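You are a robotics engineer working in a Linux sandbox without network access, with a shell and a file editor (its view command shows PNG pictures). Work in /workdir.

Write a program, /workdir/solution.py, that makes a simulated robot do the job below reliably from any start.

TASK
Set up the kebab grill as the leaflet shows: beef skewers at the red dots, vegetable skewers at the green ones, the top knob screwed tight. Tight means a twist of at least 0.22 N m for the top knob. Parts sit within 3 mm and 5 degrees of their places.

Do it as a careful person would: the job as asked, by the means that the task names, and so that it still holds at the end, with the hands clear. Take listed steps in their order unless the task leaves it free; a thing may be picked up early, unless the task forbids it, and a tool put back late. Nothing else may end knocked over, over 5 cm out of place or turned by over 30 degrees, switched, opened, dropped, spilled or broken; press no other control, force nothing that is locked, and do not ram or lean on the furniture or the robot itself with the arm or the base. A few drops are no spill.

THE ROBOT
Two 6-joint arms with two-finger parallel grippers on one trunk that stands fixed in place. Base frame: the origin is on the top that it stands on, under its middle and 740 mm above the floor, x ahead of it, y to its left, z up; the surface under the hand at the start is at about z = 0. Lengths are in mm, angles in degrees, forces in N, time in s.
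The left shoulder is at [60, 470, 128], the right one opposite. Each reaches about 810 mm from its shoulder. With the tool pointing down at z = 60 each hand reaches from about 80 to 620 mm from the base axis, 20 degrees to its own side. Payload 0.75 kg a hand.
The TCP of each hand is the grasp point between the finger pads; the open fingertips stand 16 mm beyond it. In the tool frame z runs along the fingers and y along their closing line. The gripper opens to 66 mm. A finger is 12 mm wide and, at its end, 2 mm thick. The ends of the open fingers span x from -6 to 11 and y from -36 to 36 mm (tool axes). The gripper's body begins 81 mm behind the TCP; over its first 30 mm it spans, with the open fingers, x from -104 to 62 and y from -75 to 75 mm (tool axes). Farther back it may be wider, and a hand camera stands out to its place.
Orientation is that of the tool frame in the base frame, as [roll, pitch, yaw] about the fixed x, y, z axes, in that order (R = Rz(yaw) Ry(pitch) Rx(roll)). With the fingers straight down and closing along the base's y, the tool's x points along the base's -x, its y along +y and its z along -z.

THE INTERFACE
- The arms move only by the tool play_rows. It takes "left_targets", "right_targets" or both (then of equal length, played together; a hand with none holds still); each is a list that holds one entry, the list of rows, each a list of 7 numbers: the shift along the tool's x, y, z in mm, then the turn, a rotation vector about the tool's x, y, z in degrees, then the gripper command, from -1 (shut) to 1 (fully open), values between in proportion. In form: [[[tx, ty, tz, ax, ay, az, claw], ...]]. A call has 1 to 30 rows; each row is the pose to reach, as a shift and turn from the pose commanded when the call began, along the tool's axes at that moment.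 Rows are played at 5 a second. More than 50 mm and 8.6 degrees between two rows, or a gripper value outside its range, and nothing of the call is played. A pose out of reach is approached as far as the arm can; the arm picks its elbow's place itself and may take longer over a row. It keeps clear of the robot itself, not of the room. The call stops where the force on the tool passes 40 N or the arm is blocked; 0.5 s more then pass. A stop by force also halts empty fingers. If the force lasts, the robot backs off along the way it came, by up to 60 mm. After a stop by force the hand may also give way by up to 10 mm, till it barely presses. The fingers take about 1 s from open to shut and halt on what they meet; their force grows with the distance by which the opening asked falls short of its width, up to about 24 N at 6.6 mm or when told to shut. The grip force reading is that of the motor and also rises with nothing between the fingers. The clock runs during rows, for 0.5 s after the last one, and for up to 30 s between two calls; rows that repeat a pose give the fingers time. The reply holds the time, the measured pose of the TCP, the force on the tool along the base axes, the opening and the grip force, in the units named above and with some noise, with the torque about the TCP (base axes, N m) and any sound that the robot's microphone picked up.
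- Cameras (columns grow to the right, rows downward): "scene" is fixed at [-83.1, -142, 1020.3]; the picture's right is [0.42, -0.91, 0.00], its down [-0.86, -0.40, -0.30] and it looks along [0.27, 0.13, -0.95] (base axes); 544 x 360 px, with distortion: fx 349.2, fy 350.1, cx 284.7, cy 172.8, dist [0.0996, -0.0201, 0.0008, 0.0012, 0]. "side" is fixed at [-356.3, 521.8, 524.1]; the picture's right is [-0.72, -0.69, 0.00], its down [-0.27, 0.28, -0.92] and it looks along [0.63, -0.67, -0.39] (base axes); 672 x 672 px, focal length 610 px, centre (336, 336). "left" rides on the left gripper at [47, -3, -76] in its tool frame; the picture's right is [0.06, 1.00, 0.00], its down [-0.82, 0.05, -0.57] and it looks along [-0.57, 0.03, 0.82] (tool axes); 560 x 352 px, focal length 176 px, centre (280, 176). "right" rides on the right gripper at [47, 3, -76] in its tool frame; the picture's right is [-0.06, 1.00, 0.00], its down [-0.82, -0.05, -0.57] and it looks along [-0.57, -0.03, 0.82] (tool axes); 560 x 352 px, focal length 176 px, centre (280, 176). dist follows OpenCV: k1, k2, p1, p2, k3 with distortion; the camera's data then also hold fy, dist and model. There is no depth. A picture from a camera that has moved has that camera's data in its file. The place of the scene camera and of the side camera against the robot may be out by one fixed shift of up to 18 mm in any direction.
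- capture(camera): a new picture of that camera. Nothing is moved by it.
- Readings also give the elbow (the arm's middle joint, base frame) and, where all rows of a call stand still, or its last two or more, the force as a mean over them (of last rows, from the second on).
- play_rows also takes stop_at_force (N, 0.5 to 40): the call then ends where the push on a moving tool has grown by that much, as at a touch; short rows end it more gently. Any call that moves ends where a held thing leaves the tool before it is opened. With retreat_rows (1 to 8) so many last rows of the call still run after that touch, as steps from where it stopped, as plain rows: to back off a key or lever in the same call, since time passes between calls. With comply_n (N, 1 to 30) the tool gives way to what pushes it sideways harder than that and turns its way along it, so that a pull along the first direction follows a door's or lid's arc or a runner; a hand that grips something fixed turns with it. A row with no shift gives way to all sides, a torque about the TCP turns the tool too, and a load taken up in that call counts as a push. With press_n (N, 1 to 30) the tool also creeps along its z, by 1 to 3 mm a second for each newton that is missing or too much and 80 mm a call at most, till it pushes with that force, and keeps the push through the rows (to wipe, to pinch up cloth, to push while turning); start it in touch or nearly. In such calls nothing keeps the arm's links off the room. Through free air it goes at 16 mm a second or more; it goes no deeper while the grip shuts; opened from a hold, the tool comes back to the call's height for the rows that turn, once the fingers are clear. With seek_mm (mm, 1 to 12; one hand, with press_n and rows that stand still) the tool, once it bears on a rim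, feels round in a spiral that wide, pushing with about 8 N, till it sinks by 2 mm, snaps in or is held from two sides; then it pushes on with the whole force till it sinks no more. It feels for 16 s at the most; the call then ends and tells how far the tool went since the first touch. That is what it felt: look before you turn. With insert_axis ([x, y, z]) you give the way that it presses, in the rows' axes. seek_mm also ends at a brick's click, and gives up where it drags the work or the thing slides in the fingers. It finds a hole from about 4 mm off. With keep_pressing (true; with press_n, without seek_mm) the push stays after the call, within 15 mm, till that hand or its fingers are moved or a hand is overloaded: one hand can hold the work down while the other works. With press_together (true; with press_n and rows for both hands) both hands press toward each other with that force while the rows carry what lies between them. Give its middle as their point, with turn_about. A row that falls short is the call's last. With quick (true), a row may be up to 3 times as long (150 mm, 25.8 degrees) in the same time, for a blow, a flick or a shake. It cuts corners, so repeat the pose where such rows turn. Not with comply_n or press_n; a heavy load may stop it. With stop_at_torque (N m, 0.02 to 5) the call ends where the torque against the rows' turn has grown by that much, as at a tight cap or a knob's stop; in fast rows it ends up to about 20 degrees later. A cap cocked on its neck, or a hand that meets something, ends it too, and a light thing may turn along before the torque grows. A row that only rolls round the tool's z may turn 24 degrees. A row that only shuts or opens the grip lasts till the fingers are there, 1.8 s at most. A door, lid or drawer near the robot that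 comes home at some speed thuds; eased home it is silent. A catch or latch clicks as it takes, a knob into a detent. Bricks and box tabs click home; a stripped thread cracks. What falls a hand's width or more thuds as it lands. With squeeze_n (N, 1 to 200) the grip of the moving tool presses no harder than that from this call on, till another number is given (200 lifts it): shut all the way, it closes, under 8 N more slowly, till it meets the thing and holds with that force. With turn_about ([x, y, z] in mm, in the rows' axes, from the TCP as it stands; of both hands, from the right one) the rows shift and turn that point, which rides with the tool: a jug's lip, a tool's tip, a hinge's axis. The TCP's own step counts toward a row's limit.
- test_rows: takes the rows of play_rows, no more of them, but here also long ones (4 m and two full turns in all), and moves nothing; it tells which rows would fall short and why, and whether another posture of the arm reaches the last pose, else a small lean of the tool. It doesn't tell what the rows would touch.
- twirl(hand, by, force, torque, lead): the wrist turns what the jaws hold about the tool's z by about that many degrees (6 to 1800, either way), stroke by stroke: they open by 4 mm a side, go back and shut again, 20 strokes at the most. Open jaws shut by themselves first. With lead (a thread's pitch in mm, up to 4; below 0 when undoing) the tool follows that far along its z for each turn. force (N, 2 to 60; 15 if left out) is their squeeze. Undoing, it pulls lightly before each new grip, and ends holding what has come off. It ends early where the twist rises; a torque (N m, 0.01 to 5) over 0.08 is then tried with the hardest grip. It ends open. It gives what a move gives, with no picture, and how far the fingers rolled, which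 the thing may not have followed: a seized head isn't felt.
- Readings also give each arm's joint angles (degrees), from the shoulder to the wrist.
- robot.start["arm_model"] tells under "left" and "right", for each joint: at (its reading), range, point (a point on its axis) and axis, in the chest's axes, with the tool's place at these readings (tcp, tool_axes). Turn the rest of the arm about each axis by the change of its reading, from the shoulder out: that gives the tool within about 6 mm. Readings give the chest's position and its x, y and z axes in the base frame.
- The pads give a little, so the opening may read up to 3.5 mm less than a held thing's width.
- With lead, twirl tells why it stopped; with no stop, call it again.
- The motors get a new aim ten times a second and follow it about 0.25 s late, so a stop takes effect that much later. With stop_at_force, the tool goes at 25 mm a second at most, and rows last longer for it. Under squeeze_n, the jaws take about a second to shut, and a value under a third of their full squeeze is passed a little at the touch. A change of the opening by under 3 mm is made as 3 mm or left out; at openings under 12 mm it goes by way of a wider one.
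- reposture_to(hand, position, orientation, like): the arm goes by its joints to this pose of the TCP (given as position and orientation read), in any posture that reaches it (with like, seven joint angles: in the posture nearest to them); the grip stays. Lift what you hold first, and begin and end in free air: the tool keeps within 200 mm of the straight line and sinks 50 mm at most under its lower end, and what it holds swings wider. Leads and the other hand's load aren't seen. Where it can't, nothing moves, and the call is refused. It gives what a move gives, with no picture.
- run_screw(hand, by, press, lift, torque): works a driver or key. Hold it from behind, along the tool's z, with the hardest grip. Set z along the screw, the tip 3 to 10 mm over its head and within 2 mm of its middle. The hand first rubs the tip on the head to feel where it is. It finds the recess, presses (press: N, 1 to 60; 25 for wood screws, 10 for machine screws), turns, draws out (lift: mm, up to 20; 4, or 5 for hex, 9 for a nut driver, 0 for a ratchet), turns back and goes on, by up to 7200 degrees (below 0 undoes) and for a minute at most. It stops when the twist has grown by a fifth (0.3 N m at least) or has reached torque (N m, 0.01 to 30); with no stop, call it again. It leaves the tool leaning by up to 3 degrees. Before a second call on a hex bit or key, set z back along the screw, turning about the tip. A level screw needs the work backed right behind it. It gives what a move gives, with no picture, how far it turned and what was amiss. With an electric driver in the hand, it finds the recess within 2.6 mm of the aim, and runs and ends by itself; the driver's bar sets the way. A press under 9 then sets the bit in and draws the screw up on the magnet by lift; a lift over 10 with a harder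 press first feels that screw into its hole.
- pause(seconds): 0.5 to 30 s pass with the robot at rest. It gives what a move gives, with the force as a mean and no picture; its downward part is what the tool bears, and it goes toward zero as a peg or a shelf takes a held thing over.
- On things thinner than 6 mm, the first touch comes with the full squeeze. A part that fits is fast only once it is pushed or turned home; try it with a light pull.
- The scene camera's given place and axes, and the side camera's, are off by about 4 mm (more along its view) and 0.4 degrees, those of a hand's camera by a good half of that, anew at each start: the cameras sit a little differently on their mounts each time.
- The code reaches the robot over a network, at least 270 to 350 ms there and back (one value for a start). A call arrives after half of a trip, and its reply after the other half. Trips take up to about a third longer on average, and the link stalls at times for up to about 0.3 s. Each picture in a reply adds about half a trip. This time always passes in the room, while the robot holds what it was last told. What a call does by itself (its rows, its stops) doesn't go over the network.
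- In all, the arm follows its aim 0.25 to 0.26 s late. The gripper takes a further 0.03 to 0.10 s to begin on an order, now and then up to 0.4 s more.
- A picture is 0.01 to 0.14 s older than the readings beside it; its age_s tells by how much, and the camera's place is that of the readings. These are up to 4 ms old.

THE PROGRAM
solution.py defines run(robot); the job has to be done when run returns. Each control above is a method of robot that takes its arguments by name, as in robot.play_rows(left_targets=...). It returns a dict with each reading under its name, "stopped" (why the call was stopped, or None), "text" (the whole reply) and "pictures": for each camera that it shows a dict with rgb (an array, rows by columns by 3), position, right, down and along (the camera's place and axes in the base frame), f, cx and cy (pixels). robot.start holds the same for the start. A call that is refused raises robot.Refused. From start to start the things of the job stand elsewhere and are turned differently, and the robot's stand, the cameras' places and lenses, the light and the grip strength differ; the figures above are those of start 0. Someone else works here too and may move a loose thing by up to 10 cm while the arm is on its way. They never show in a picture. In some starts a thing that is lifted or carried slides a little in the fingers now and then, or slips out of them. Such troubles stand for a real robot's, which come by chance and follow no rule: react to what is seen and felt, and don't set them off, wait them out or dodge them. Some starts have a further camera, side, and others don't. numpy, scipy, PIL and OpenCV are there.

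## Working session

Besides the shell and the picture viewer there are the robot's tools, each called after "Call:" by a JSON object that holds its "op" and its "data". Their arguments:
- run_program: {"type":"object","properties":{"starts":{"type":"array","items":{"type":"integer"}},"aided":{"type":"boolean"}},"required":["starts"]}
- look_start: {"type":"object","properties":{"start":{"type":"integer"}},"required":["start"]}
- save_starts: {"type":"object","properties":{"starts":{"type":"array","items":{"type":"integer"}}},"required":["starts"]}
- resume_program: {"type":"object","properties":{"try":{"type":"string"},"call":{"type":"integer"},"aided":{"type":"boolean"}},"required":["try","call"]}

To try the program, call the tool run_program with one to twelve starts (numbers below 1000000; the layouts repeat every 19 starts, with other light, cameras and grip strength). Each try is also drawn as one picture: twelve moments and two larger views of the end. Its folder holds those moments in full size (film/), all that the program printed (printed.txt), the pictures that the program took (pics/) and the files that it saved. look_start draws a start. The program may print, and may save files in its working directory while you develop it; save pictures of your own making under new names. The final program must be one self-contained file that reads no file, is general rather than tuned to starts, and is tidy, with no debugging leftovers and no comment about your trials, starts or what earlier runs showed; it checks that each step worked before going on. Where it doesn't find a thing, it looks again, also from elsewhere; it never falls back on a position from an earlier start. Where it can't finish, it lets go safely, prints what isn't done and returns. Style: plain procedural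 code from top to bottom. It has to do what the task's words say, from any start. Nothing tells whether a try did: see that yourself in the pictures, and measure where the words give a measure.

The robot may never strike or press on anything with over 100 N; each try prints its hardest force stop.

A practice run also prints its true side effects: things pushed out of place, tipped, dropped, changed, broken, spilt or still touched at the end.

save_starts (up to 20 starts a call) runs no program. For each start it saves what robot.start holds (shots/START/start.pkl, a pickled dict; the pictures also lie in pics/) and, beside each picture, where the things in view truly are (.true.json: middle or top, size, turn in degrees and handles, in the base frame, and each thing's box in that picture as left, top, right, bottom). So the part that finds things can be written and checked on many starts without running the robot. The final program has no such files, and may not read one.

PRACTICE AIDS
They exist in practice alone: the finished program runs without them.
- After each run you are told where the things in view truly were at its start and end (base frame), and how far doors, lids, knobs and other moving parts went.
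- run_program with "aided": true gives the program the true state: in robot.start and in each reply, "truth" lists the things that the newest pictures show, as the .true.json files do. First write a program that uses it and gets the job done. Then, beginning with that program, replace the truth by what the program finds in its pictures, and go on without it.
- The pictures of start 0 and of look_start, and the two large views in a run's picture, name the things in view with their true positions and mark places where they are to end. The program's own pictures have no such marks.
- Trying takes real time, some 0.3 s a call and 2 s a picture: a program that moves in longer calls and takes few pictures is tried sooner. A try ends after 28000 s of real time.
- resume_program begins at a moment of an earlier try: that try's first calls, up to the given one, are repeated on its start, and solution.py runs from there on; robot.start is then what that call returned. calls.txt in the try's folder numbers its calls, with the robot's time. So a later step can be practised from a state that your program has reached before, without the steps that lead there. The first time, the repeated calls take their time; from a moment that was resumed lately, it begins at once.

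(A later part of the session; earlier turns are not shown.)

```bash
cd /workdir && cat src/e_*.py src/f_*.py
```

```text
# ---------------------------------------------------------------- the base, and setting the arms right against it

PLATE, RIM, DOTS, PEGS, POST_TOP, STUD_TOP = 45.0, 101.0, 93.9, 60.0, 220.0, 254.0
grill = {"T": np.eye(4), "on": {"post": [[0, 0, 12, 0, POST_TOP]]}}


def base_edges(T, dots=True):
    eye = T[:3, 3]
    edges = [ring(RIM + 0.2, PLATE, 90, LIGHT, side=1, eye=eye), ring(RIM - 0.3, PLATE, 90, 0.7 * COOL + 0.6 * LIGHT, side=-1, eye=eye)]
    if len(grill["on"]) == 1:
        edges += [flanks(12, 60, 205, 12, eye), ring(12, PLATE, 16, side=1, eye=eye)]
    if dots:
        edges += [ring(5.4, PLATE, 14, RED * (1.5 if k % 2 else -1.5), polar(DOTS, k * np.pi / 3)) for k in range(6)]
    edges = np.vstack(edges)
    return edges[unblocked(eye, edges[:, :3], np.vstack(list(grill["on"].values())) - [0, 0, 0.2, 0, 0])]


def dot_angle(view, T):
    """How far the green dots are turned from the base's x axis."""
    a = rad(np.arange(360))
    uv = project(view, polar(np.array([[DOTS - 2], [DOTS], [DOTS + 2]]), a, PLATE), T)
    seen = sample(view["open"], uv) > 0.99
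    red = sample(view["rgb"], uv) @ RED
    red = np.clip((red - np.median(red[seen] if seen.any() else 0)) * seen, -25, 25).sum(0).reshape(3, 120).sum(0)
    return wrap(rad(np.argmax(ndimage.uniform_filter1d(np.roll(red, 60) - red, 6, mode="wrap"))), rad(120))


def sight_base(view, guess, rough):
    """The camera's pose against the base and how sure it is, from one picture; None if the base isn't seen."""
    start, middle, best = inv(guess) @ view["T"], np.array([0, 0, PLATE]), (0.55, None)
    spread = [15, 15, 15, 0.08, 0.08, 0.08]
    for roll in rad([0, -4, 4, -8, 8] if rough else [0]):
        T = start
        if rough:
            T = T @ nudge(np.r_[0, 0, 0, roll * unit(apply(inv(T), middle))])
            T = T @ nudge(np.r_[0, 0, 0, swing(view, T, middle, best_shift(view, T, base_edges(T, False), 36)[0])])
            T = T @ nudge(fit([(view, lambda x: T @ nudge(x), lambda C: base_edges(C, False))], np.zeros(6), spread, (8, 6, 4, 3, 2))[0])
            T = frame(R=turn(2, -dot_angle(view, T))) @ T
        x, H, share, _ = fit([(view, lambda x: T @ nudge(x), base_edges)], np.zeros(6), spread)
        if share > best[0]:
            doubt = 2 * np.linalg.inv(H + np.diag(np.power(spread, -2.0))) + np.diag([0.09] * 3 + [2e-6] * 3)
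            best = (share, (T @ nudge(x), np.linalg.inv(np.linalg.cholesky(doubt))))
        if share > 0.75:
            break
    return best[1]


def correct_arm(h, offset, mount):
    arms[h].update(goal=arms[h]["goal"] + offset - arms[h]["offset"], offset=offset, mount=mount)
    note_reply(bot["reply"])


def solve_arms(views, guess):
    """Joint offsets, camera mounts and the base's place that fit all sights of the base; returns the misfit of each."""
    spread = np.r_[25, 25, 3, 2.0, np.tile(np.r_[rad([1.5, 0.5, 0.6, 3, 3, 3]), 2, 2, 2, rad([0.25] * 3)], 2)]

    def unpack(u):
        x = u * spread
        return guess @ nudge(np.r_[x[:3], 0, 0, x[3]]), {
            h: (p[:6], arms[h]["given mount"] @ nudge(p[6:])) for h, p in zip(HANDS, x[4:].reshape(2, 12))}

    def misfit(u):
        B, own = unpack(u)
        E = np.array([inv(B @ v["sight"][0]) @ fk(v["hand"], v["read"] + own[v["hand"]][0]) @ own[v["hand"]][1] for v in views])
        return np.einsum("kij,kj->ki", np.array([v["sight"][1] for v in views]), np.c_[E[:, :3, 3], rotvec(E[:, :3, :3])])

    u = least_squares(lambda u: np.r_[misfit(u).ravel(), u], np.zeros(28), max_nfev=8).x
    u = least_squares(lambda u: np.r_[misfit(u).ravel(), u], u, loss="soft_l1", f_scale=2, max_nfev=12).x
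    grill["T"], own = unpack(u)
    for h in HANDS:
        correct_arm(h, *own[h])
    for view in views:
        place_view(view)
    return np.sqrt((misfit(u) ** 2).mean(1))


def mark_base(room=0.0):
    rows = np.array([[0, 0, 103, 0, PLATE], [0, 0, 4, 0, STUD_TOP]] + [[*polar(PEGS, k * np.pi / 3)[:2], 4, 0, PLATE + 13] for k in range(6)], float)
    for name, group in [("base", rows), *grill["on"].items()]:
        group = np.array(group, float)
        posts[name] = np.c_[apply(grill["T"], group[:, :3] * [1, 1, 0])[:, :2], group[:, 2] + room, group[:, 3:] + grill["T"][2, 3]]


def calibrate(count=7):
    """Looks at the base from many sides with both hands, to learn where the hands truly are; None if the base doesn't stay put."""
    views, guess = [], grill["T"]
    for h in HANDS:
        taken, misses = [], 0
        while len(taken) < count and misses < 4:
            sure = len(taken) >= 3
            middle = apply(grill["T"], [0, 0, PLATE + 25])
            qs = viewpoints(h, middle, middle + polar(dice.uniform(50, 230, 400), dice.uniform(-np.pi, np.pi, 400), dice.uniform(130 if sure else 230, 330, 400)))
            qs = qs[clearance(h, qs) > (28 if sure else 36)]
            novelty = norm((qs[:, None] - np.array(taken or [arms[h]["q"]])) * [2, 1.5, 1.5, 1, 1.5, 0.5], axis=-1).min(1)
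            misses += 1
            if not len(qs) or not travel(h, qs[np.argmax(novelty) if taken else np.argmin(novelty)], 24 if sure else 30):
                continue
            view = look(h)
            view["sight"] = sight_base(view, grill["T"], True)
            if view["sight"] is None:
                continue
            off = norm((view["T"] @ inv(view["sight"][0]))[:3, 3] - grill["T"][:3, 3])
            log("sight", h, off)
            if off > (90, 70, 45, 30)[min(len(taken), 3)]:
                break
            misses -= 1
            taken.append(arms[h]["q"])
            views.append(view)
            solve_arms(views, guess)
            mark_base(0 if len(views) > 2 else 15)
        park(h)
        at = spot_base(add_shades(look("scene")))
        if len(taken) < 5 or at is None or norm((at - guess[:3, 3])[:2]) > 8:
            return None
    for view in views:
        view["sight"] = sight_base(view, grill["T"], False) or view["sight"]
    misfit = solve_arms(views, guess)
    log("misfit", misfit)
    mark_base()
    return views if np.median(misfit) < 3 else None


# ---------------------------------------------------------------- the parts and how they look

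SKEWERS = ("beef skewer", "vegetable skewer")
SHAPES = {"collar": [[28, 0, 10], [20, 0, 20]], "guard": [[23, 0, 164]], "cup": [[26, 0, 13], [10, 0, 42]],
          "star": [[73, 0, 4], [13, 0, 16]], "knob": [[17, 0, 22]], **{k: [[2, 0, 30], [19, 30, 150], [5, 150, 190]] for k in SKEWERS}}
PIECES = {SKEWERS[0]: ((40, 62), (69, 91), (98, 120), (127, 149)), SKEWERS[1]: ((40, 58), (76, 99), (116, 140))}
IN_RACK = 12.0
parts = []


def outline(edges, eye):
    """The edges that lie on the outline of a convex body."""
    normal = unit(np.cross(edges[:, 3:6], edges[:, :3] - eye))
    normal *= np.where((normal * edges[:, 6:9]).sum(1) < 0, -1, 1)[:, None]
    return edges[((normal @ edges[:, :3].T).max(1) - (normal * edges[:, :3]).sum(1)) < 0.15]


def part_edges(kind, T):
    """The edges of a part that a camera at T in its frame can see."""
    eye, solid = T[:3, 3], [[0, 0, 0.1, 0, 0.1]]
    above = eye[2] > 13 + 0.4 * norm(eye[:2])
    if kind == "collar":
        edges = [ring(27.9, 10.7, 48), ring(18.1, 21, 32), ring(12.3, 21, 28), ring(28, -0.5, 48, side=int(above), eye=eye),
                 ring(12.3, 0, 28), flanks(28, 2, 8, 3, eye), flanks(20.2, 12, 17, 4, eye)]
        solid = [[0, 0, 19, 0.1, 19], [0, 0, 27, 1, 10]]
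    elif kind == "guard":
        edges = [flanks(22.4, 152, 162, 4, eye), flanks(22.5, 4, 145, 18, eye)]
        edges += [ring(22.5, z, 36, side=1, eye=eye) for z in (0, 13.5, 56.5, 104, 150.5)]
        if eye[2] > 164 + 0.2 * norm(eye[:2]):
            edges += [ring(22.4, 164, 44), ring(20.8, 164, 44)] + [ring(22.2, z, 36, side=-1, eye=eye) for z in (60, 108.2)]
        else:
            edges += [ring(22.5, z, 36, side=1, eye=eye) for z in (60, 107.5, 164)]
    elif kind == "cup":
        edges = [ring(26.2, 13.5, 44), ring(9.2, 42, 28), ring(4.8, 42, 20), flanks(10, 15, 38, 5 if above else 9, eye)]
        edges += [ring(24.6, 13.5, 52), ring(20.4, 2.6, 44, side=-1, eye=eye)] if above else [ring(21.5, 0, 40), ring(3.7, 0, 14)]
        solid = [[0, 0, 9, 0.5, 41]] + [[0, 0, 20.5, 0.5, 13], [0, 0, 23.5, 7, 13]] * (not above)
    elif kind == "star":
        edges = [ring(12.7, 16, 24), ring(4.6, 16, 12)]
        for a in np.arange(6) * np.pi / 3:
            edges += [ring(12.2, 3.4, 12, at=polar(PEGS, a)[:2]), ring(9.2, 3.4, 12, at=polar(PEGS, a)[:2])]
            edges += [[np.r_[polar(r, a, 3.6) + polar(3.7, a + s), polar(1, a), polar(1, a + s), 0, 0, 0]]
                      for r in (20, 28, 36, 44) for s in (-np.pi / 2, np.pi / 2)]
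        solid = [[0, 0, 12, 0, 15]]
    elif kind == "knob":
        hull = [ring(r, z, 50, -LIGHT) for r, z in ((13.2, 21.4), (16.3, 15.8), (16.3, 6.1), (8, 0))]
        edges = [outline(np.vstack(hull + [flanks(16.3, 8, 14, 3, eye, -LIGHT)]), eye)]
        edges += [ring(13.2, 21.4, 40)] if above else [ring(4, 0, 16), ring(8, 0, 16)] if eye[2] < -40 else []
    else:
        colour = RED if kind == SKEWERS[0] else -RED
        hull = [ring(r, z, 24, colour) for r, z in ((2, 190), (4.7, 183.5), (4.7, 156.5), (3.4, 154.5))]
        edges = [outline(np.vstack(hull + [flanks(4.7, 159, 181, 8, eye, colour)]), eye)]
    edges = np.vstack(edges)
    return edges[unblocked(eye, edges[:, :3], solid)]


def edge_scores(view, edges, poses):
    """How well the picture shows the edges, for each of their poses against the camera."""
    if "slope" not in view:
        smooth = cv2.GaussianBlur(view["rgb"], (0, 0), 1.0)
        view["slope"] = [cv2.Sobel(smooth, -1, *d) / -8 for d in ((1, 0), (0, 1))]
    edges, scores = np.float32(edges), []
    coloured = edges[:, 9:].any(1)
    for T in np.array_split(np.float32(poses), 1 + len(poses) * len(edges) // 30000):
        (x, y, z), tangent, outward = (np.moveaxis(T[:, :3, :3] @ edges[:, k:k + 3].T + (k == 0) * T[:, :3, 3:], 1, 0) for k in (0, 3, 6))
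        x, y = x / np.maximum(z, 1), y / np.maximum(z, 1)
        ax, ay = tangent[0] - x * tangent[2], tangent[1] - y * tangent[2]
        scale = np.copysign(1 / (np.hypot(ax, ay) + 1e-6), (outward[0] - x * outward[2]) * ay - (outward[1] - y * outward[2]) * ax)
        ax, ay = (ax * scale)[..., None], (ay * scale)[..., None]
        uv = np.stack([x, y], -1) * np.float32(view["f"]) + np.float32(view["c"])
        gx, gy = (sample(g, uv) for g in view["slope"])
        fall, stray = gx * ay - gy * ax, gx * ax + gy * ay
        size, noise, tint = (np.einsum("...i,...i", a, b) for a, b in ((fall, fall), (stray, stray), (fall, edges[:, 9:])))
        s = np.where(coloured, tint, np.sqrt(size) / 1.7) - np.sqrt(noise) / 1.7
        seen = sample(view["open"], uv) > 0.99
        scores.append((seen * s / (np.abs(s) + 2)).sum(1) / np.maximum(seen.sum(1), 0.6 * len(edges) + 1))
    return np.concatenate(scores)


def walls_round(T):
    """The upright cylinders that may hide a part at this pose."""
    rows = np.vstack([group for group in posts.values()]).astype(float)
    return rows[(norm(rows[:, :2] - T[:2, 3], axis=1) > 25) & (rows[:, 4] > T[2, 3] + 3)]


def best_fit(views, model, poses, score, cost, middle, spread, tries):
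    """Refines the best-scoring poses of a part about a point of its axis; returns the winner and the share of its edges that agree."""
    probes = apply(poses, middle * UP + 25 * np.vstack([np.eye(3), -np.eye(3)]))
    apart = norm(probes[0].mean(0) - views[0]["T"][:3, 3]) / 55
    score, best = score - cost, (0.0, poses[np.argmin(cost)], 0.0)
    for _ in range(tries):
        k = np.argmax(score)
        pivot, doubt = spread(poses[k])
        P = frame(probes[k].mean(0), pivot)
        rest = inv(poses[k]) @ P
        shots = [(v, lambda u, v=v: rest @ inv(P @ nudge(u)) @ v["T"], lambda C, v=v: model(v, C)) for v in views]
        u, _, share, count = fit(shots, np.zeros(6), doubt)
        if share * count >= 12 and share - 2 * cost[k] > best[0]:
            best = share - 2 * cost[k], P @ nudge(u) @ inv(rest), share
        score[norm(probes - probes[k], axis=-1).max(1) < apart] = -9
    return best[1:]


def upright(T):
    return T[2, 2] > 0.99


def shifted(T, reach, step):
    """The pose moved to each point of a level grid."""
    shifts = np.arange(-(reach // step), reach // step + 1) * step
    return frame(np.stack(np.meshgrid(shifts, shifts, 0.0), -1).reshape(-1, 3) + T[:3, 3], T[:3, :3])


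def locate(views, kind, starts, reach, rise=0.2, tries=4, lean=1e-4):
    """Looks for a part within reach of one or more supposed poses; returns its pose and the share of its edges that agree."""
    starts, middle = starts.reshape(-1, 4, 4), 172 if kind in SKEWERS else SHAPES[kind][-1][2] / 2
    if kind == "star":
        starts = (starts[:, None] @ frame(R=turn(2, rad(np.arange(-30, 30, 3) if reach > 9 else np.arange(-8, 9, 2))))).reshape(-1, 4, 4)
    walls = walls_round(starts[0])

    def model(view, C):
        edges = part_edges(kind, C)
        return edges[unblocked(view["T"][:3, 3], apply(view["T"] @ inv(C), edges[:, :3]), walls)]

    def spread(T):
        tilt = lean if upright(T) else 0.01 if kind in SKEWERS else 0.04
        return np.eye(3), [3, 3, rise if upright(T) else 2, tilt, tilt, 1e-4 if upright(T) and kind != "star" else 0.06]

    step = min(norm(v["T"][:3, 3] - apply(starts[0], [0, 0, SHAPES[kind][-1][2]])) for v in views) / 100
    poses = np.array([shifted(T, reach, step) for T in starts])
    score = [np.mean([edge_scores(v, model(v, inv(T) @ v["T"]), inv(v["T"]) @ grid) for v in views], 0) for T, grid in zip(starts, poses)]
    cost = 0.014 / max(reach, 14) * norm(poses[..., :3, 3] - starts[:, None, :3, 3], axis=-1)
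    return best_fit(views, model, poses.reshape(-1, 4, 4), np.ravel(score), cost.ravel(), middle, spread, tries)


def food_scores(view, kind, poses):
    """How well the red or green pieces in the picture suit a skewer at each of the poses."""
    u, z = np.meshgrid(np.arange(-20, 21, 2.5), np.arange(28, 150, 2.5))
    inside = np.any([(z > a) & (z < b) for a, b in PIECES[kind]], 0)
    weight = (np.where(inside, np.cos(u * np.pi / 25), -0.6 * (np.abs(u) < 11)) * (175 - z)).ravel()
    image, scores = np.dstack([food_map(view, kind), view["open"]]), []
    for T in np.array_split(poses, 1 + len(poses) // 200):
        food, seen = np.moveaxis(sample(image, beside(view, T, u, z)), -1, 0)
        scores.append(food @ weight / np.maximum(seen @ np.maximum(weight, 0), 0.4 * np.maximum(weight, 0).sum()))
    return np.concatenate(scores)


def food_map(view, kind):
    r, g, b = np.moveaxis(np.log(view["rgb"] + 6), -1, 0)
    tint = np.minimum(r - g, r - 2 * g + b) if kind == SKEWERS[0] else 1.5 * np.minimum(g - r, g - b)
    return np.clip((tint - 0.15) / 0.3, 0, 1) * view["open"]


def beside(view, poses, u, z):
    """Picture places of points beside the axes of the poses, in planes that face the camera."""
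    axis = poses[:, None, :3, 2]
    side = unit(np.cross(axis, view["T"][:3, 3] - poses[:, None, :3, 3]))
    return project(view, poses[:, None, :3, 3] + u.reshape(-1, 1) * side + z.reshape(-1, 1) * axis)


def rod_scores(view, poses):
    """How well the bare end of a skewer stands out at each of the poses."""
    u, z = np.meshgrid([-2.8, 0, 2.8], np.arange(6, 32, 1.5))
    left, rod, right = np.moveaxis(sample(view["rgb"], beside(view, poses, u, z)).reshape(len(poses), -1, 3, 3), 2, 0)
    return norm(np.median(2 * rod - left - right, 1), axis=-1) - norm(np.median(left - right, 1), axis=-1)


def part_balls(kind):
    """Balls (x, y, z, radius) that fill a part."""
    rows = []
    for r, foot, top in SHAPES[kind]:
        size = min(r, max((top - foot) / 2, 4))
        heights = np.linspace(foot + size, top - size, min(int((top - foot) / size), 7)) if top - foot > 2.5 * size else [(foot + top) / 2]
        n = min(int(np.ceil(2 * np.pi * (r - size) / size)), 18)
        rows += [[*p, size] for z in heights for p in polar(r - size, np.linspace(0, 2 * np.pi, max(n, 1), endpoint=False), z)]
    return np.array(rows)


def mark_part(part):
    T = part["T"]
    if upright(T):
        posts[part["name"]] = np.array([[*T[:2, 3], r, T[2, 3] + foot, T[2, 3] + top] for r, foot, top in SHAPES[part["kind"]]])
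    else:
        balls = part_balls(part["kind"])
        posts[part["name"]] = np.array([[x, y, r, z - r, z + r] for (x, y, z), r in zip(apply(T, balls[:, :3]), balls[:, 3])])


def add_part(kind, T):
    name = "%s %d" % (kind, 1 + sum(p["kind"] == kind for p in parts))
    parts.append({"kind": kind, "name": name, "T": T, "placed": False, "touches": 0})
    mark_part(parts[-1])
    return parts[-1]
```

```bash
cd /workdir && cat src/g_*.py
```

```text
# ---------------------------------------------------------------- survey of the table from above

CELL = 2.5
GRID = np.stack(np.meshgrid(np.arange(-100, 760, CELL), np.arange(-560, 560, CELL), [0.0], indexing="ij"), -1)[:, :, 0]
PATCH = np.stack(np.meshgrid(*[np.arange(-50, 51) * CELL] * 2, indexing="ij"), -1)
RACK = np.array([[i * 62.0, j * 62.0, 0] for i in (-1, 0, 1) for j in (-0.5, 0.5)])


def add_shades(view):
    """Adds maps of how grey, light, red and green each pixel is against the wood of the table."""
    logs = np.log(view["rgb"] + 6)
    warm, plum, light = logs @ [1, 0, -1], logs @ [1, -2, 1], logs.mean(-1)
    table = GRID[(GRID[..., 0] > 0) & (GRID[..., 0] < 560) & (np.abs(GRID[..., 1]) < 400)][::7]
    uv = project(view, table)
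    wood = sample(np.dstack([warm, plum, light]).astype(np.float32), uv[sample(view["open"], uv) > 0.99])
    wood = np.median(wood[wood[:, 0] >= np.percentile(wood[:, 0], 45)], 0)
    view["shades"] = np.dstack([np.clip((wood[0] - warm - 0.04) / 0.28, 0, 1), np.clip(light - wood[2], -1, 1),
                                np.clip((plum - wood[1] - 0.15) / 0.4, 0, 1), np.clip((wood[1] - plum - 0.15) / 0.3, 0, 1)]).astype(np.float32)
    return view


def from_above(view, z):
    return sample(view["shades"], project(view, GRID + [0, 0, z]))


def band(r0, r1, at=(0, 0)):
    r = norm(PATCH - at, axis=-1)
    return np.clip(np.minimum(r - r0 if r0 else CELL, r1 - r) / CELL + 0.5, 0, 1)


def mean_in(image, mask):
    return cv2.filter2D(image, -1, (mask / mask.sum()).astype(np.float32), borderType=cv2.BORDER_REPLICATE)


def peaks(score, least, apart, count):
    """Places and heights of the best peaks of a score map."""
    score, found = score.copy(), []
    while len(found) < count and score.max() > least:
        at = GRID.reshape(-1, 3)[np.argmax(score)]
        found.append((at, float(score.max())))
        score[norm(GRID - at, axis=-1) < apart] = -9
    return found


def spot_base(view):
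    top = from_above(view, PLATE)
    both = top[..., 0] + top[..., 1]
    found = peaks(np.minimum(mean_in(top[..., 0], band(60, 97)), mean_in(both, band(85, 99)) - mean_in(both, band(104, 116))), 0.45, 200, 1)
    return found[0][0] if found else None


def star_mask(yaw, grow):
    mask = band(0, 12 + grow)
    for a in yaw + np.arange(6) * np.pi / 3:
        along, across = PATCH @ [np.cos(a), np.sin(a)], PATCH @ [-np.sin(a), np.cos(a)]
        spoke = np.clip((2.5 + grow - np.abs(across)) / CELL + 0.5, 0, 1) * (along > 0) * (along < PEGS - 9)
        mask = np.maximum.reduce([mask, spoke, band(max(8 - grow, 0), 11 + grow, polar(PEGS, a)[:2])])
    return mask


def ring_score(view, r, z):
    """How well the picture's edges run round a level circle about each place."""
    top = cv2.GaussianBlur(sample(view["rgb"], project(view, GRID + [0, 0, z])), (0, 0), 0.6)
    slope = ((cv2.Sobel(top, -1, 0, 1) + 1j * cv2.Sobel(top, -1, 1, 0)) ** 2).mean(-1) / 64
    slope /= np.abs(slope) + 9
    kernel = band(r - 2.5, r + 2.5)
    kernel = kernel * np.exp(2j * bearing(PATCH)) / kernel.sum()
    return sum(cv2.filter2D(np.float32(f(slope)), -1, np.float32(f(kernel))) for f in (np.real, np.imag))


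def part_scores(view):
    """For each kind of part, how well it would explain the picture at each place, and how much this picture counts there."""
    grey, light = np.moveaxis(from_above(view, 12)[..., :2], -1, 0)
    body, hole, round_it = mean_in(grey, band(15, 25)), mean_in(grey, band(0, 8)), mean_in(grey, band(31, 40))
    scores = {"cup": np.minimum(body, hole + 0.1) - round_it,
              "collar": body - round_it - 0.8 * hole + 0.4 * mean_in(light, band(15, 25)),
              "knob": np.minimum(mean_in(grey, band(0, 14)) - mean_in(grey, band(21, 29)), -1.3 * mean_in(light, band(0, 6))),
              "guard": ring_score(view, 22, 164)}
    grey = from_above(view, 4)[..., 0]
    scores["star"] = np.max([mean_in(grey, star_mask(a, 0)) - 1.5 * mean_in(grey, band(0, 82) * (1 - star_mask(a, 5)))
                             for a in rad(np.arange(0, 60, 5))], 0)
    eye = view["T"][:3, 3]
    steep = np.float32((eye[2] / norm(GRID - eye, axis=-1)) ** 4)
    return {kind: (score, steep * sample(view["open"], project(view, GRID + [0, 0, SHAPES[kind][0][2]]))) for kind, score in scores.items()}


def skewer_scores(view):
    """How well a beef or a vegetable skewer, standing at each place, would explain the picture."""
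    return np.mean([from_above(view, z)[..., 2:] for z in np.arange(50, 195, 12)], 0)


def spot_rack(view):
    food = skewer_scores(view).max(-1)
    food = mean_in(food, band(0, 6)) - 0.7 * mean_in(food, band(22, 34))
    yaws = rad(np.arange(0, 180, 3))
    racks = np.array([mean_in(food, sum(band(0, 3, p[:2]) for p in RACK @ turn(2, a).T)) for a in yaws])
    found = peaks(racks.max(0), 0.12, 200, 1)
    return frame(found[0][0], turn(2, yaws[np.argmax(racks.max((1, 2)))])) if found else None


def spot_leaflet(view):
    """The middle of the leaflet's foot, with x into the leaflet, and the foot's length; None if it isn't seen."""
    top = from_above(view, 5)
    paper = (cv2.GaussianBlur(top[..., 0], (0, 0), 1) > 0.4) & (GRID[..., 0] > 380) & (GRID[..., 0] < 680)
    paper |= (top[..., 2:].max(-1) > 0.2) | (top[..., 1] < -0.5)
    paper = ndimage.binary_opening(ndimage.binary_fill_holes(paper & (GRID[..., 0] > 380)), np.ones((27, 45)))
    labels, n = ndimage.label(paper & (np.abs(GRID[..., 1]) < 480))
    if not n:
        return None
    paper = labels == 1 + np.argmax(np.bincount(labels.ravel())[1:])
    columns = np.flatnonzero(paper.any(0))
    foot = GRID[paper.argmax(0)[columns], columns]
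    foot = foot[foot[:, 0] < np.percentile(foot[:, 0], 20) + 25]
    slope, x = np.polyfit(foot[:, 1], foot[:, 0], 1)
    y = (foot[0, 1] + foot[-1, 1]) / 2
    return frame([x + slope * y, y, 0], turn(2, -np.arctan(slope))), foot[-1, 1] - foot[0, 1]


def best_views(views, kind, T, count=2):
    """The hand pictures that show a place best."""
    top = SHAPES[kind][-1][2]
    P = apply(T, np.r_[polar(SHAPES[kind][-1][0], np.arange(6.0), top), [[0, 0, top / 2]]])
    walls = walls_round(T)
    rated = [((sample(v["open"], project(v, P)) * unblocked(v["T"][:3, 3], P, walls)).mean() ** 4 * v["T"][2, 3]
              / norm(v["T"][:3, 3] - P[-1]) ** 2, i) for i, v in enumerate(views) if "hand" in v]
    return [views[i] for worth, i in sorted(rated, reverse=True)[:count] if worth > 4e-4]


def add_heat(heat, view):
    """Adds a picture's evidence for standing parts to the sums."""
    for kind, (score, weight) in part_scores(add_shades(view)).items():
        heat[kind] = heat.get(kind, 0) + np.float32([score * weight, weight])
    del view["shades"]


def look_down(at, top=0.0, size=40.0, distances=(170, 340)):
    """A picture of a place from above, by the hand that gets there; None if neither does."""
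    P = at + np.r_[polar(size, np.arange(6.0), top), [[0, 0, 0]]]
    for h in sorted(HANDS, key=lambda h: norm(SHOULDER[h] - at) + dice.uniform(0, 120)):
        park(OTHER[h])
        view = peer(h, P, walls_round(frame(at)), distances, (50, 88))
        if view:
            return view
    return None


def on_table(at):
    return frame([at[0], at[1], grill["T"][2, 3]])


def vacant(score, lost=None):
    """The score map without the places that are taken or out of reach."""
    taken = [[*grill["T"][:2, 3], 112], [0, 0, 70]] + [[*p[:2], 40] for p in posts["rack"]] + [[*SHOULDER[h][:2], 115] for h in HANDS]
    taken += [[*p["T"][:2, 3], SHAPES[p["kind"]][0][0] + 12] for p in parts if not p["placed"] and p is not lost]
    score = score * (GRID[..., 0] > -40) * (np.abs(GRID[..., 1]) < 520)
    for x, y, r in taken:
        score[np.hypot(GRID[..., 0] - x, GRID[..., 1] - y) < r] = 0
    return score


def find_standing(views, heat, kind, count):
    """Poses of up to so many parts of a kind; doubtful ones get a closer look."""
    found, doubtful = [], []
    for at, height in peaks(vacant(heat[kind][0] / (heat[kind][1] + 0.2)), 0.15, 40, count + 6):
        shown = best_views(views, kind, on_table(at)) if height > {"collar": 0.2, "guard": 0.25}.get(kind, 0.35) else []
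        T, share = locate(shown, kind, on_table(at), 12) if shown else (None, 0)
        if share > 0.6 or share + height > 1.3:
            found.append((share + height, T))
        else:
            doubtful.append((height, on_table(at)))
    for height, T in doubtful[:4]:
        view = look_down(T[:3, 3], SHAPES[kind][-1][2]) if len(found) < count else None
        if view:
            views.append(view)
            T, share = locate([view], kind, T, 14)
            log("doubt", kind, height, share, T[:3, 3])
            found += [(share, T)] * int(share > 0.6 or share + height > 1.25)
    return [T for _, T in sorted(found, key=lambda f: -f[0])[:count]]


def note_rack(scene):
    """Finds the full rack in the scene picture and notes its skewers."""
    rack = spot_rack(add_shades(scene))
    if rack is None:
        trouble("the skewers aren't found")
    places = apply(rack, RACK)
    posts["rack"] = np.array([[*p[:2], r, 0, top] for r, top in ((11, 38), (36, 9)) for p in places])
    food = np.array([skewer_scores(scene)[norm(GRID - p, axis=-1) < 7].mean(0) for p in places])
    parts[:] = [p for p in parts if p["kind"] not in SKEWERS]
    for k, p in enumerate(places[np.argsort(food[:, 1] - food[:, 0])]):
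        add_part(SKEWERS[k // 3], raised(on_table(p), IN_RACK))


def mark_clutter(x, gap):
    """Marks the low things that lie about on the left, but for a lane of that half width at x."""
    for side, end in ((-1, 150), (1, 690)):
        half = max(side * (end - x) - gap, 0) / 2
        slabs["clutter", side] = frame([end - side * half, 550, 0]), np.array([half, 205, 35 if half else 0])


def stand_clear():
    """Marks what is fixed in the room and takes both hands out of the picture."""
    posts["mast"] = np.array([[0, 0, 55, 0, 110], [-20, 0, 45, 0, 250], [-60, 0, 45, 200, 400], [-110, 0, 50, 350, 600]], float)
    slabs["wall"] = frame([800, 0, 0]), np.array([150, 2000, 2000])
    slabs["other kit"] = frame([450, 750, 0]), np.array([250, 300, 220])
    mark_clutter(420, 0)
    slabs["leaflet"] = frame([440, -170, 0], turn(1, rad(28))) @ frame([100, 0, 160]), np.array([100, 280, 170])
    slabs["unknown"] = frame([380, 0, 0]), np.array([320, 320, 205])
    for h in HANDS:
        renew_aim(h)
        T = arms[h]["T"]
        a = bearing(T[:3, 3] - SHOULDER[h])
        glide(h, frame(T[:3, 3] + polar(-45, a, 60), turn(2, a) @ turn(1, rad(-12)) @ turn(2, -a) @ T[:3, :3]), 1.0)
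    slabs["tall"] = frame([275, 40, 0]), np.array([70, 90, 260])
    for h in HANDS:
        park(h)


def survey():
    """Finds the base, the leaflet and the rack, calibrates the arms and finds all parts."""
    for attempt in range(4):
        scene = add_shades(look("scene"))
        at, rack = spot_base(scene), spot_rack(scene)
        if at is None or rack is None:
            continue
        grill["T"] = frame(at)
        slabs.pop("tall", None)
        mark_base(25)
        slabs["unknown"] = frame([380, 0, 0]), np.array([280, 300, 165])
        posts["rack"] = np.array([[*p[:2], 35, 0, 205] for p in apply(rack, RACK)])
        views = calibrate()
        if views:
            break
        for h in HANDS:
            correct_arm(h, np.zeros(6), arms[h]["given mount"])
    else:
        trouble("the grill's base or the skewers aren't found")
    bot["scene shift"] = frame(np.r_[grill["T"][:2, 3] - at[:2], 0])
    scene = look("scene")
    bot["first scene"] = scene["rgb"]
    note_rack(scene)
    leaflet = spot_leaflet(scene)
    if leaflet is not None:
        slabs["leaflet"] = leaflet[0] @ frame([-10, 0, 0], turn(1, rad(28))) @ frame([100, 0, 160]), np.array([100, leaflet[1] / 2 + 15, 170])
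    heat = {}
    for view in [scene] + views:
        add_heat(heat, view)
    for kind, count in (("star", 1), ("guard", 1), ("collar", 1), ("cup", 6), ("knob", 1)):
        for T in find_standing(views, heat, kind, count):
            add_part(kind, T)
    del slabs["unknown"]



# ---------------------------------------------------------------- looking for a part that is lost

# tilts at which a part can come to rest, each with the height of its foot's middle
RESTS = {"collar": ((0, 0), (180, 21), (90, 28), (30, 14)), "guard": ((0, 0), (90, 22.5)), "star": ((0, 0),),
         "cup": ((0, 0), (118, 29.4), (75, 21), (180, 42), (22, 8)), "knob": ((0, 0), (180, 21.4), (90, 16.5)),
         **{k: ((90, 13), (75, 3), (105, 54)) for k in SKEWERS}}


def hide_known(view):
    """Marks the things whose places are known as unseen in a picture."""
    for x, y, r, foot, top in np.vstack([*posts.values(), *[arm_posts(h) for h in HANDS if h != view.get("hand")]]):
        P = np.vstack([polar(1.05 * r + 2, np.arange(12) * np.pi / 6, z) for z in np.linspace(foot, top, 4)]) + [x, y, 0]
        P = P[apply(inv(view["T"]), P)[:, 2] > 20]
        if len(P):
            cover(view, P, 1)
    T, half = slabs["leaflet"]
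    P = apply(T, half * np.array([[-0.9, y, z] for y in np.linspace(-1, 1, 7) for z in np.linspace(-1, 1, 7)]))
    P = P[apply(inv(view["T"]), P)[:, 2] > 20]
    if len(P):
        cover(view, P, 1)


def strange_map(view, kind):
    """How much the picture shows, at each place, of something that may be a lost part of that kind."""
    view = dict(view, open=view["open"].copy())
    hide_known(view)
    logs = cv2.GaussianBlur(np.log(view["rgb"] + 20), (0, 0), 0.8)
    busy = np.clip(norm(np.dstack([cv2.Sobel(logs, -1, 1, 0), cv2.Sobel(logs, -1, 0, 1)]), axis=-1) / 1.2 - 0.15, 0, 1)
    busy = food_map(view, kind) if kind in SKEWERS else busy
    if "hand" not in view:
        change = logs - cv2.GaussianBlur(np.log(bot["first scene"] + 20), (0, 0), 0.8)
        busy = busy * np.clip(cv2.dilate(norm(change - np.median(change, (0, 1)), axis=-1), np.ones((3, 3))) / 0.15 - 0.5, 0, 1)
    busy = sample(np.float32(busy * view["open"]), project(view, GRID + 15 * UP))
    busy = mean_in(busy, band(0, size_of(kind)) + band(0, 0.6 * size_of(kind))) * size_of(kind) / 25
    return busy * (GRID[..., 0] > -60) * (GRID[..., 0] < 660) * (np.abs(GRID[..., 1]) < 500)


def size_of(kind):
    return max(SHAPES[kind][0][0], SHAPES[kind][-1][2] / 2.5)


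def search(view, kind, at):
    """Looks for a part that has come to rest in any way about a place; returns its pose and the share of its edges that agree."""
    out, length = norm((at - grill["T"][:3, 3])[:2]), SHAPES[kind][-1][2]
    floors = grill["T"][2, 3] + np.array([0] * int(out > RIM - 25) + [PLATE] * int(out < RIM))
    yaws = rad(np.arange(0, 180, 4) if kind == "guard" else np.arange(0, 360, 6 if kind in SKEWERS else 10))
    starts = np.array([frame([at[0], at[1], floor], turn(2, yaw)) @ frame([-length / 2 * np.sin(rad(tilt)), 0, z], turn(1, rad(tilt)))
                       for floor in floors for tilt, z in RESTS[kind] for yaw in (yaws if tilt % 180 else [0])])
    if kind not in SKEWERS:
        return locate([view], kind, starts, 36 if kind == "guard" else 26, tries=20)
    poses = np.vstack([shifted(T, 28, 4) for T in starts])
    score = food_scores(view, kind, poses) - 0.4 * np.abs(poses[:, 2, 2])
    return locate([view], kind, poses[np.argsort(-score)[:8]], 12, tries=8) if score.max() > 0.3 else (starts[0], 0.0)


def nearness(at, scale):
    return 1 / (1 + (norm((GRID - at)[..., :2], axis=-1) / scale) ** 2)


def scan(view, part, spot, guesses):
    """The best pose of a part that a hand's picture shows, among the guesses or about a spot, and the share of its edges that agree."""
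    kind = part["kind"]
    found = [locate([view], kind, guesses, 9, 2.0, lean=1e-4 if kind in SKEWERS else 0.02) if len(guesses) else (None, 0.0)]
    if found[0][1] > 0.65:
        return found[0]
    places = [at for at, _ in peaks(strange_map(view, kind) * nearness(spot, 90), 0.08, 1.8 * size_of(kind), 2)]
    found += [search(view, kind, at) for at in places + [spot] * int(norm((spot - grill["T"][:3, 3])[:2]) < RIM + 40)]
    if kind not in SKEWERS:
        score, weight = part_scores(add_shades(view))[kind]
        found += [locate([view], kind, on_table(at), 14) for at, _ in peaks(vacant(score * (weight > 0.1), part) * nearness(spot, 150), 0.15, 40, 2)]
    others = np.array([p["T"][:3, 3] for p in parts if p is not part] + [[0, 0, 0]])
    return max(found, key=lambda f: f[1] if f[1] and norm(others - f[0][:3, 3], axis=1).min() > 9 else 0)


def find_again(part, lasts, guesses):
    """Looks for a part: where the scene has changed, at the guessed poses, about its last places, and then all over the table."""
    kind, top, last = part["kind"], SHAPES[part["kind"]][-1][2], lasts[0]
    posts.pop(part["name"], None)
    changes = peaks(strange_map(look("scene"), kind) * nearness(last, 200), 0.05, 1.8 * size_of(kind), 3)
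    likely = [(at, []) for at, height in changes if height > 0.25] + [(G[0, :3, 3], G) for G in guesses]
    likely += [(at, []) for at, height in changes if height <= 0.25] + [(at, []) for at in lasts]
    rest = sorted((np.array([x, y, 0.0]) for x in (110, 290, 470) for y in (-330, -160, 10, 180, 330)), key=lambda at: norm(at - last))
    slabs["unknown"] = on_table(last), np.array([170, 170, top + 15])
    log("LOOK FOR", part["name"], last, str([(tuple(int(c) for c in at[:2]), round(x, 2)) for at, x in changes]))
    for spot, poses in 2 * likely + [(at, []) for at in rest]:
        view = look_down(spot, 10, 1.3 * size_of(kind), (150 + top, 340 + top / 2))
        T, share = scan(view, part, spot, poses) if view else (None, 0.0)
        log("scan", spot, share, *([T[:3, 3], deg(np.arccos(T[2, 2]))] if share else []))
        if share > 0.62:
            break
    del slabs["unknown"]
    if share <= 0.62:
        trouble("the %s isn't found" % kind)
    part["T"] = T
    mark_part(part)


def move_base(T):
    """Notes the base's new pose; what is on it has gone along."""
    for part in parts:
        if part["placed"]:
            part["T"] = T @ inv(grill["T"]) @ part["T"]
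    grill["T"] = T
    mark_base()


def fit_base(view, spread, track=True):
    """False if a hand's picture shows that the base isn't where it was; small shifts are tracked."""
    B = grill["T"]
    shot = view, lambda u: inv(B @ nudge(np.r_[u[:3], 0, 0, u[3]])) @ view["T"], base_edges
    u, _, share, count = fit([shot], np.zeros(4), [spread, spread, 0.4, spread / 160])
    log("base", share, count, u * [1, 1, 1, 57])
    if track and share > 0.6 and count > 14:
        move_base(B @ nudge([u[0], u[1], 0, 0, 0, u[3]]))
    return share > 0.4 or count < 25


def find_base(h):
    """Has a free hand look, from afar and then from near, where the base is."""
    for attempt in range(4):
        B, rim = grill["T"], polar(RIM, np.arange(6.0), PLATE)
        slabs["unknown"] = B, np.array([120, 120, STUD_TOP])
        view = peer(h, apply(B, rim), posts["mast"], (280, 450), (40, 85))
        del slabs["unknown"]
        if view is None:
            continue
        if fit_base(view, 0.8):
            break
        at = spot_base(add_shades(view))
        sight = sight_base(view, B if at is None or attempt == 3 else on_table(at) @ frame(R=B[:3, :3]), True)
        log("FIND BASE", at, sight is not None)
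        if sight:
            T = view["T"] @ inv(sight[0])
            move_base(on_table(T[:3, 3]) @ frame(R=turn(2, bearing(T[:3, 0]))))
            fit_base(view, 4.0)
            view = peer(h, apply(grill["T"], rim), posts["mast"], (170, 300), (40, 85))
            if view is None or fit_base(view, 3.0):
                break
    log("BASE AT", grill["T"][:3, 3], deg(bearing(grill["T"][:3, 0])))
    park(h)
```

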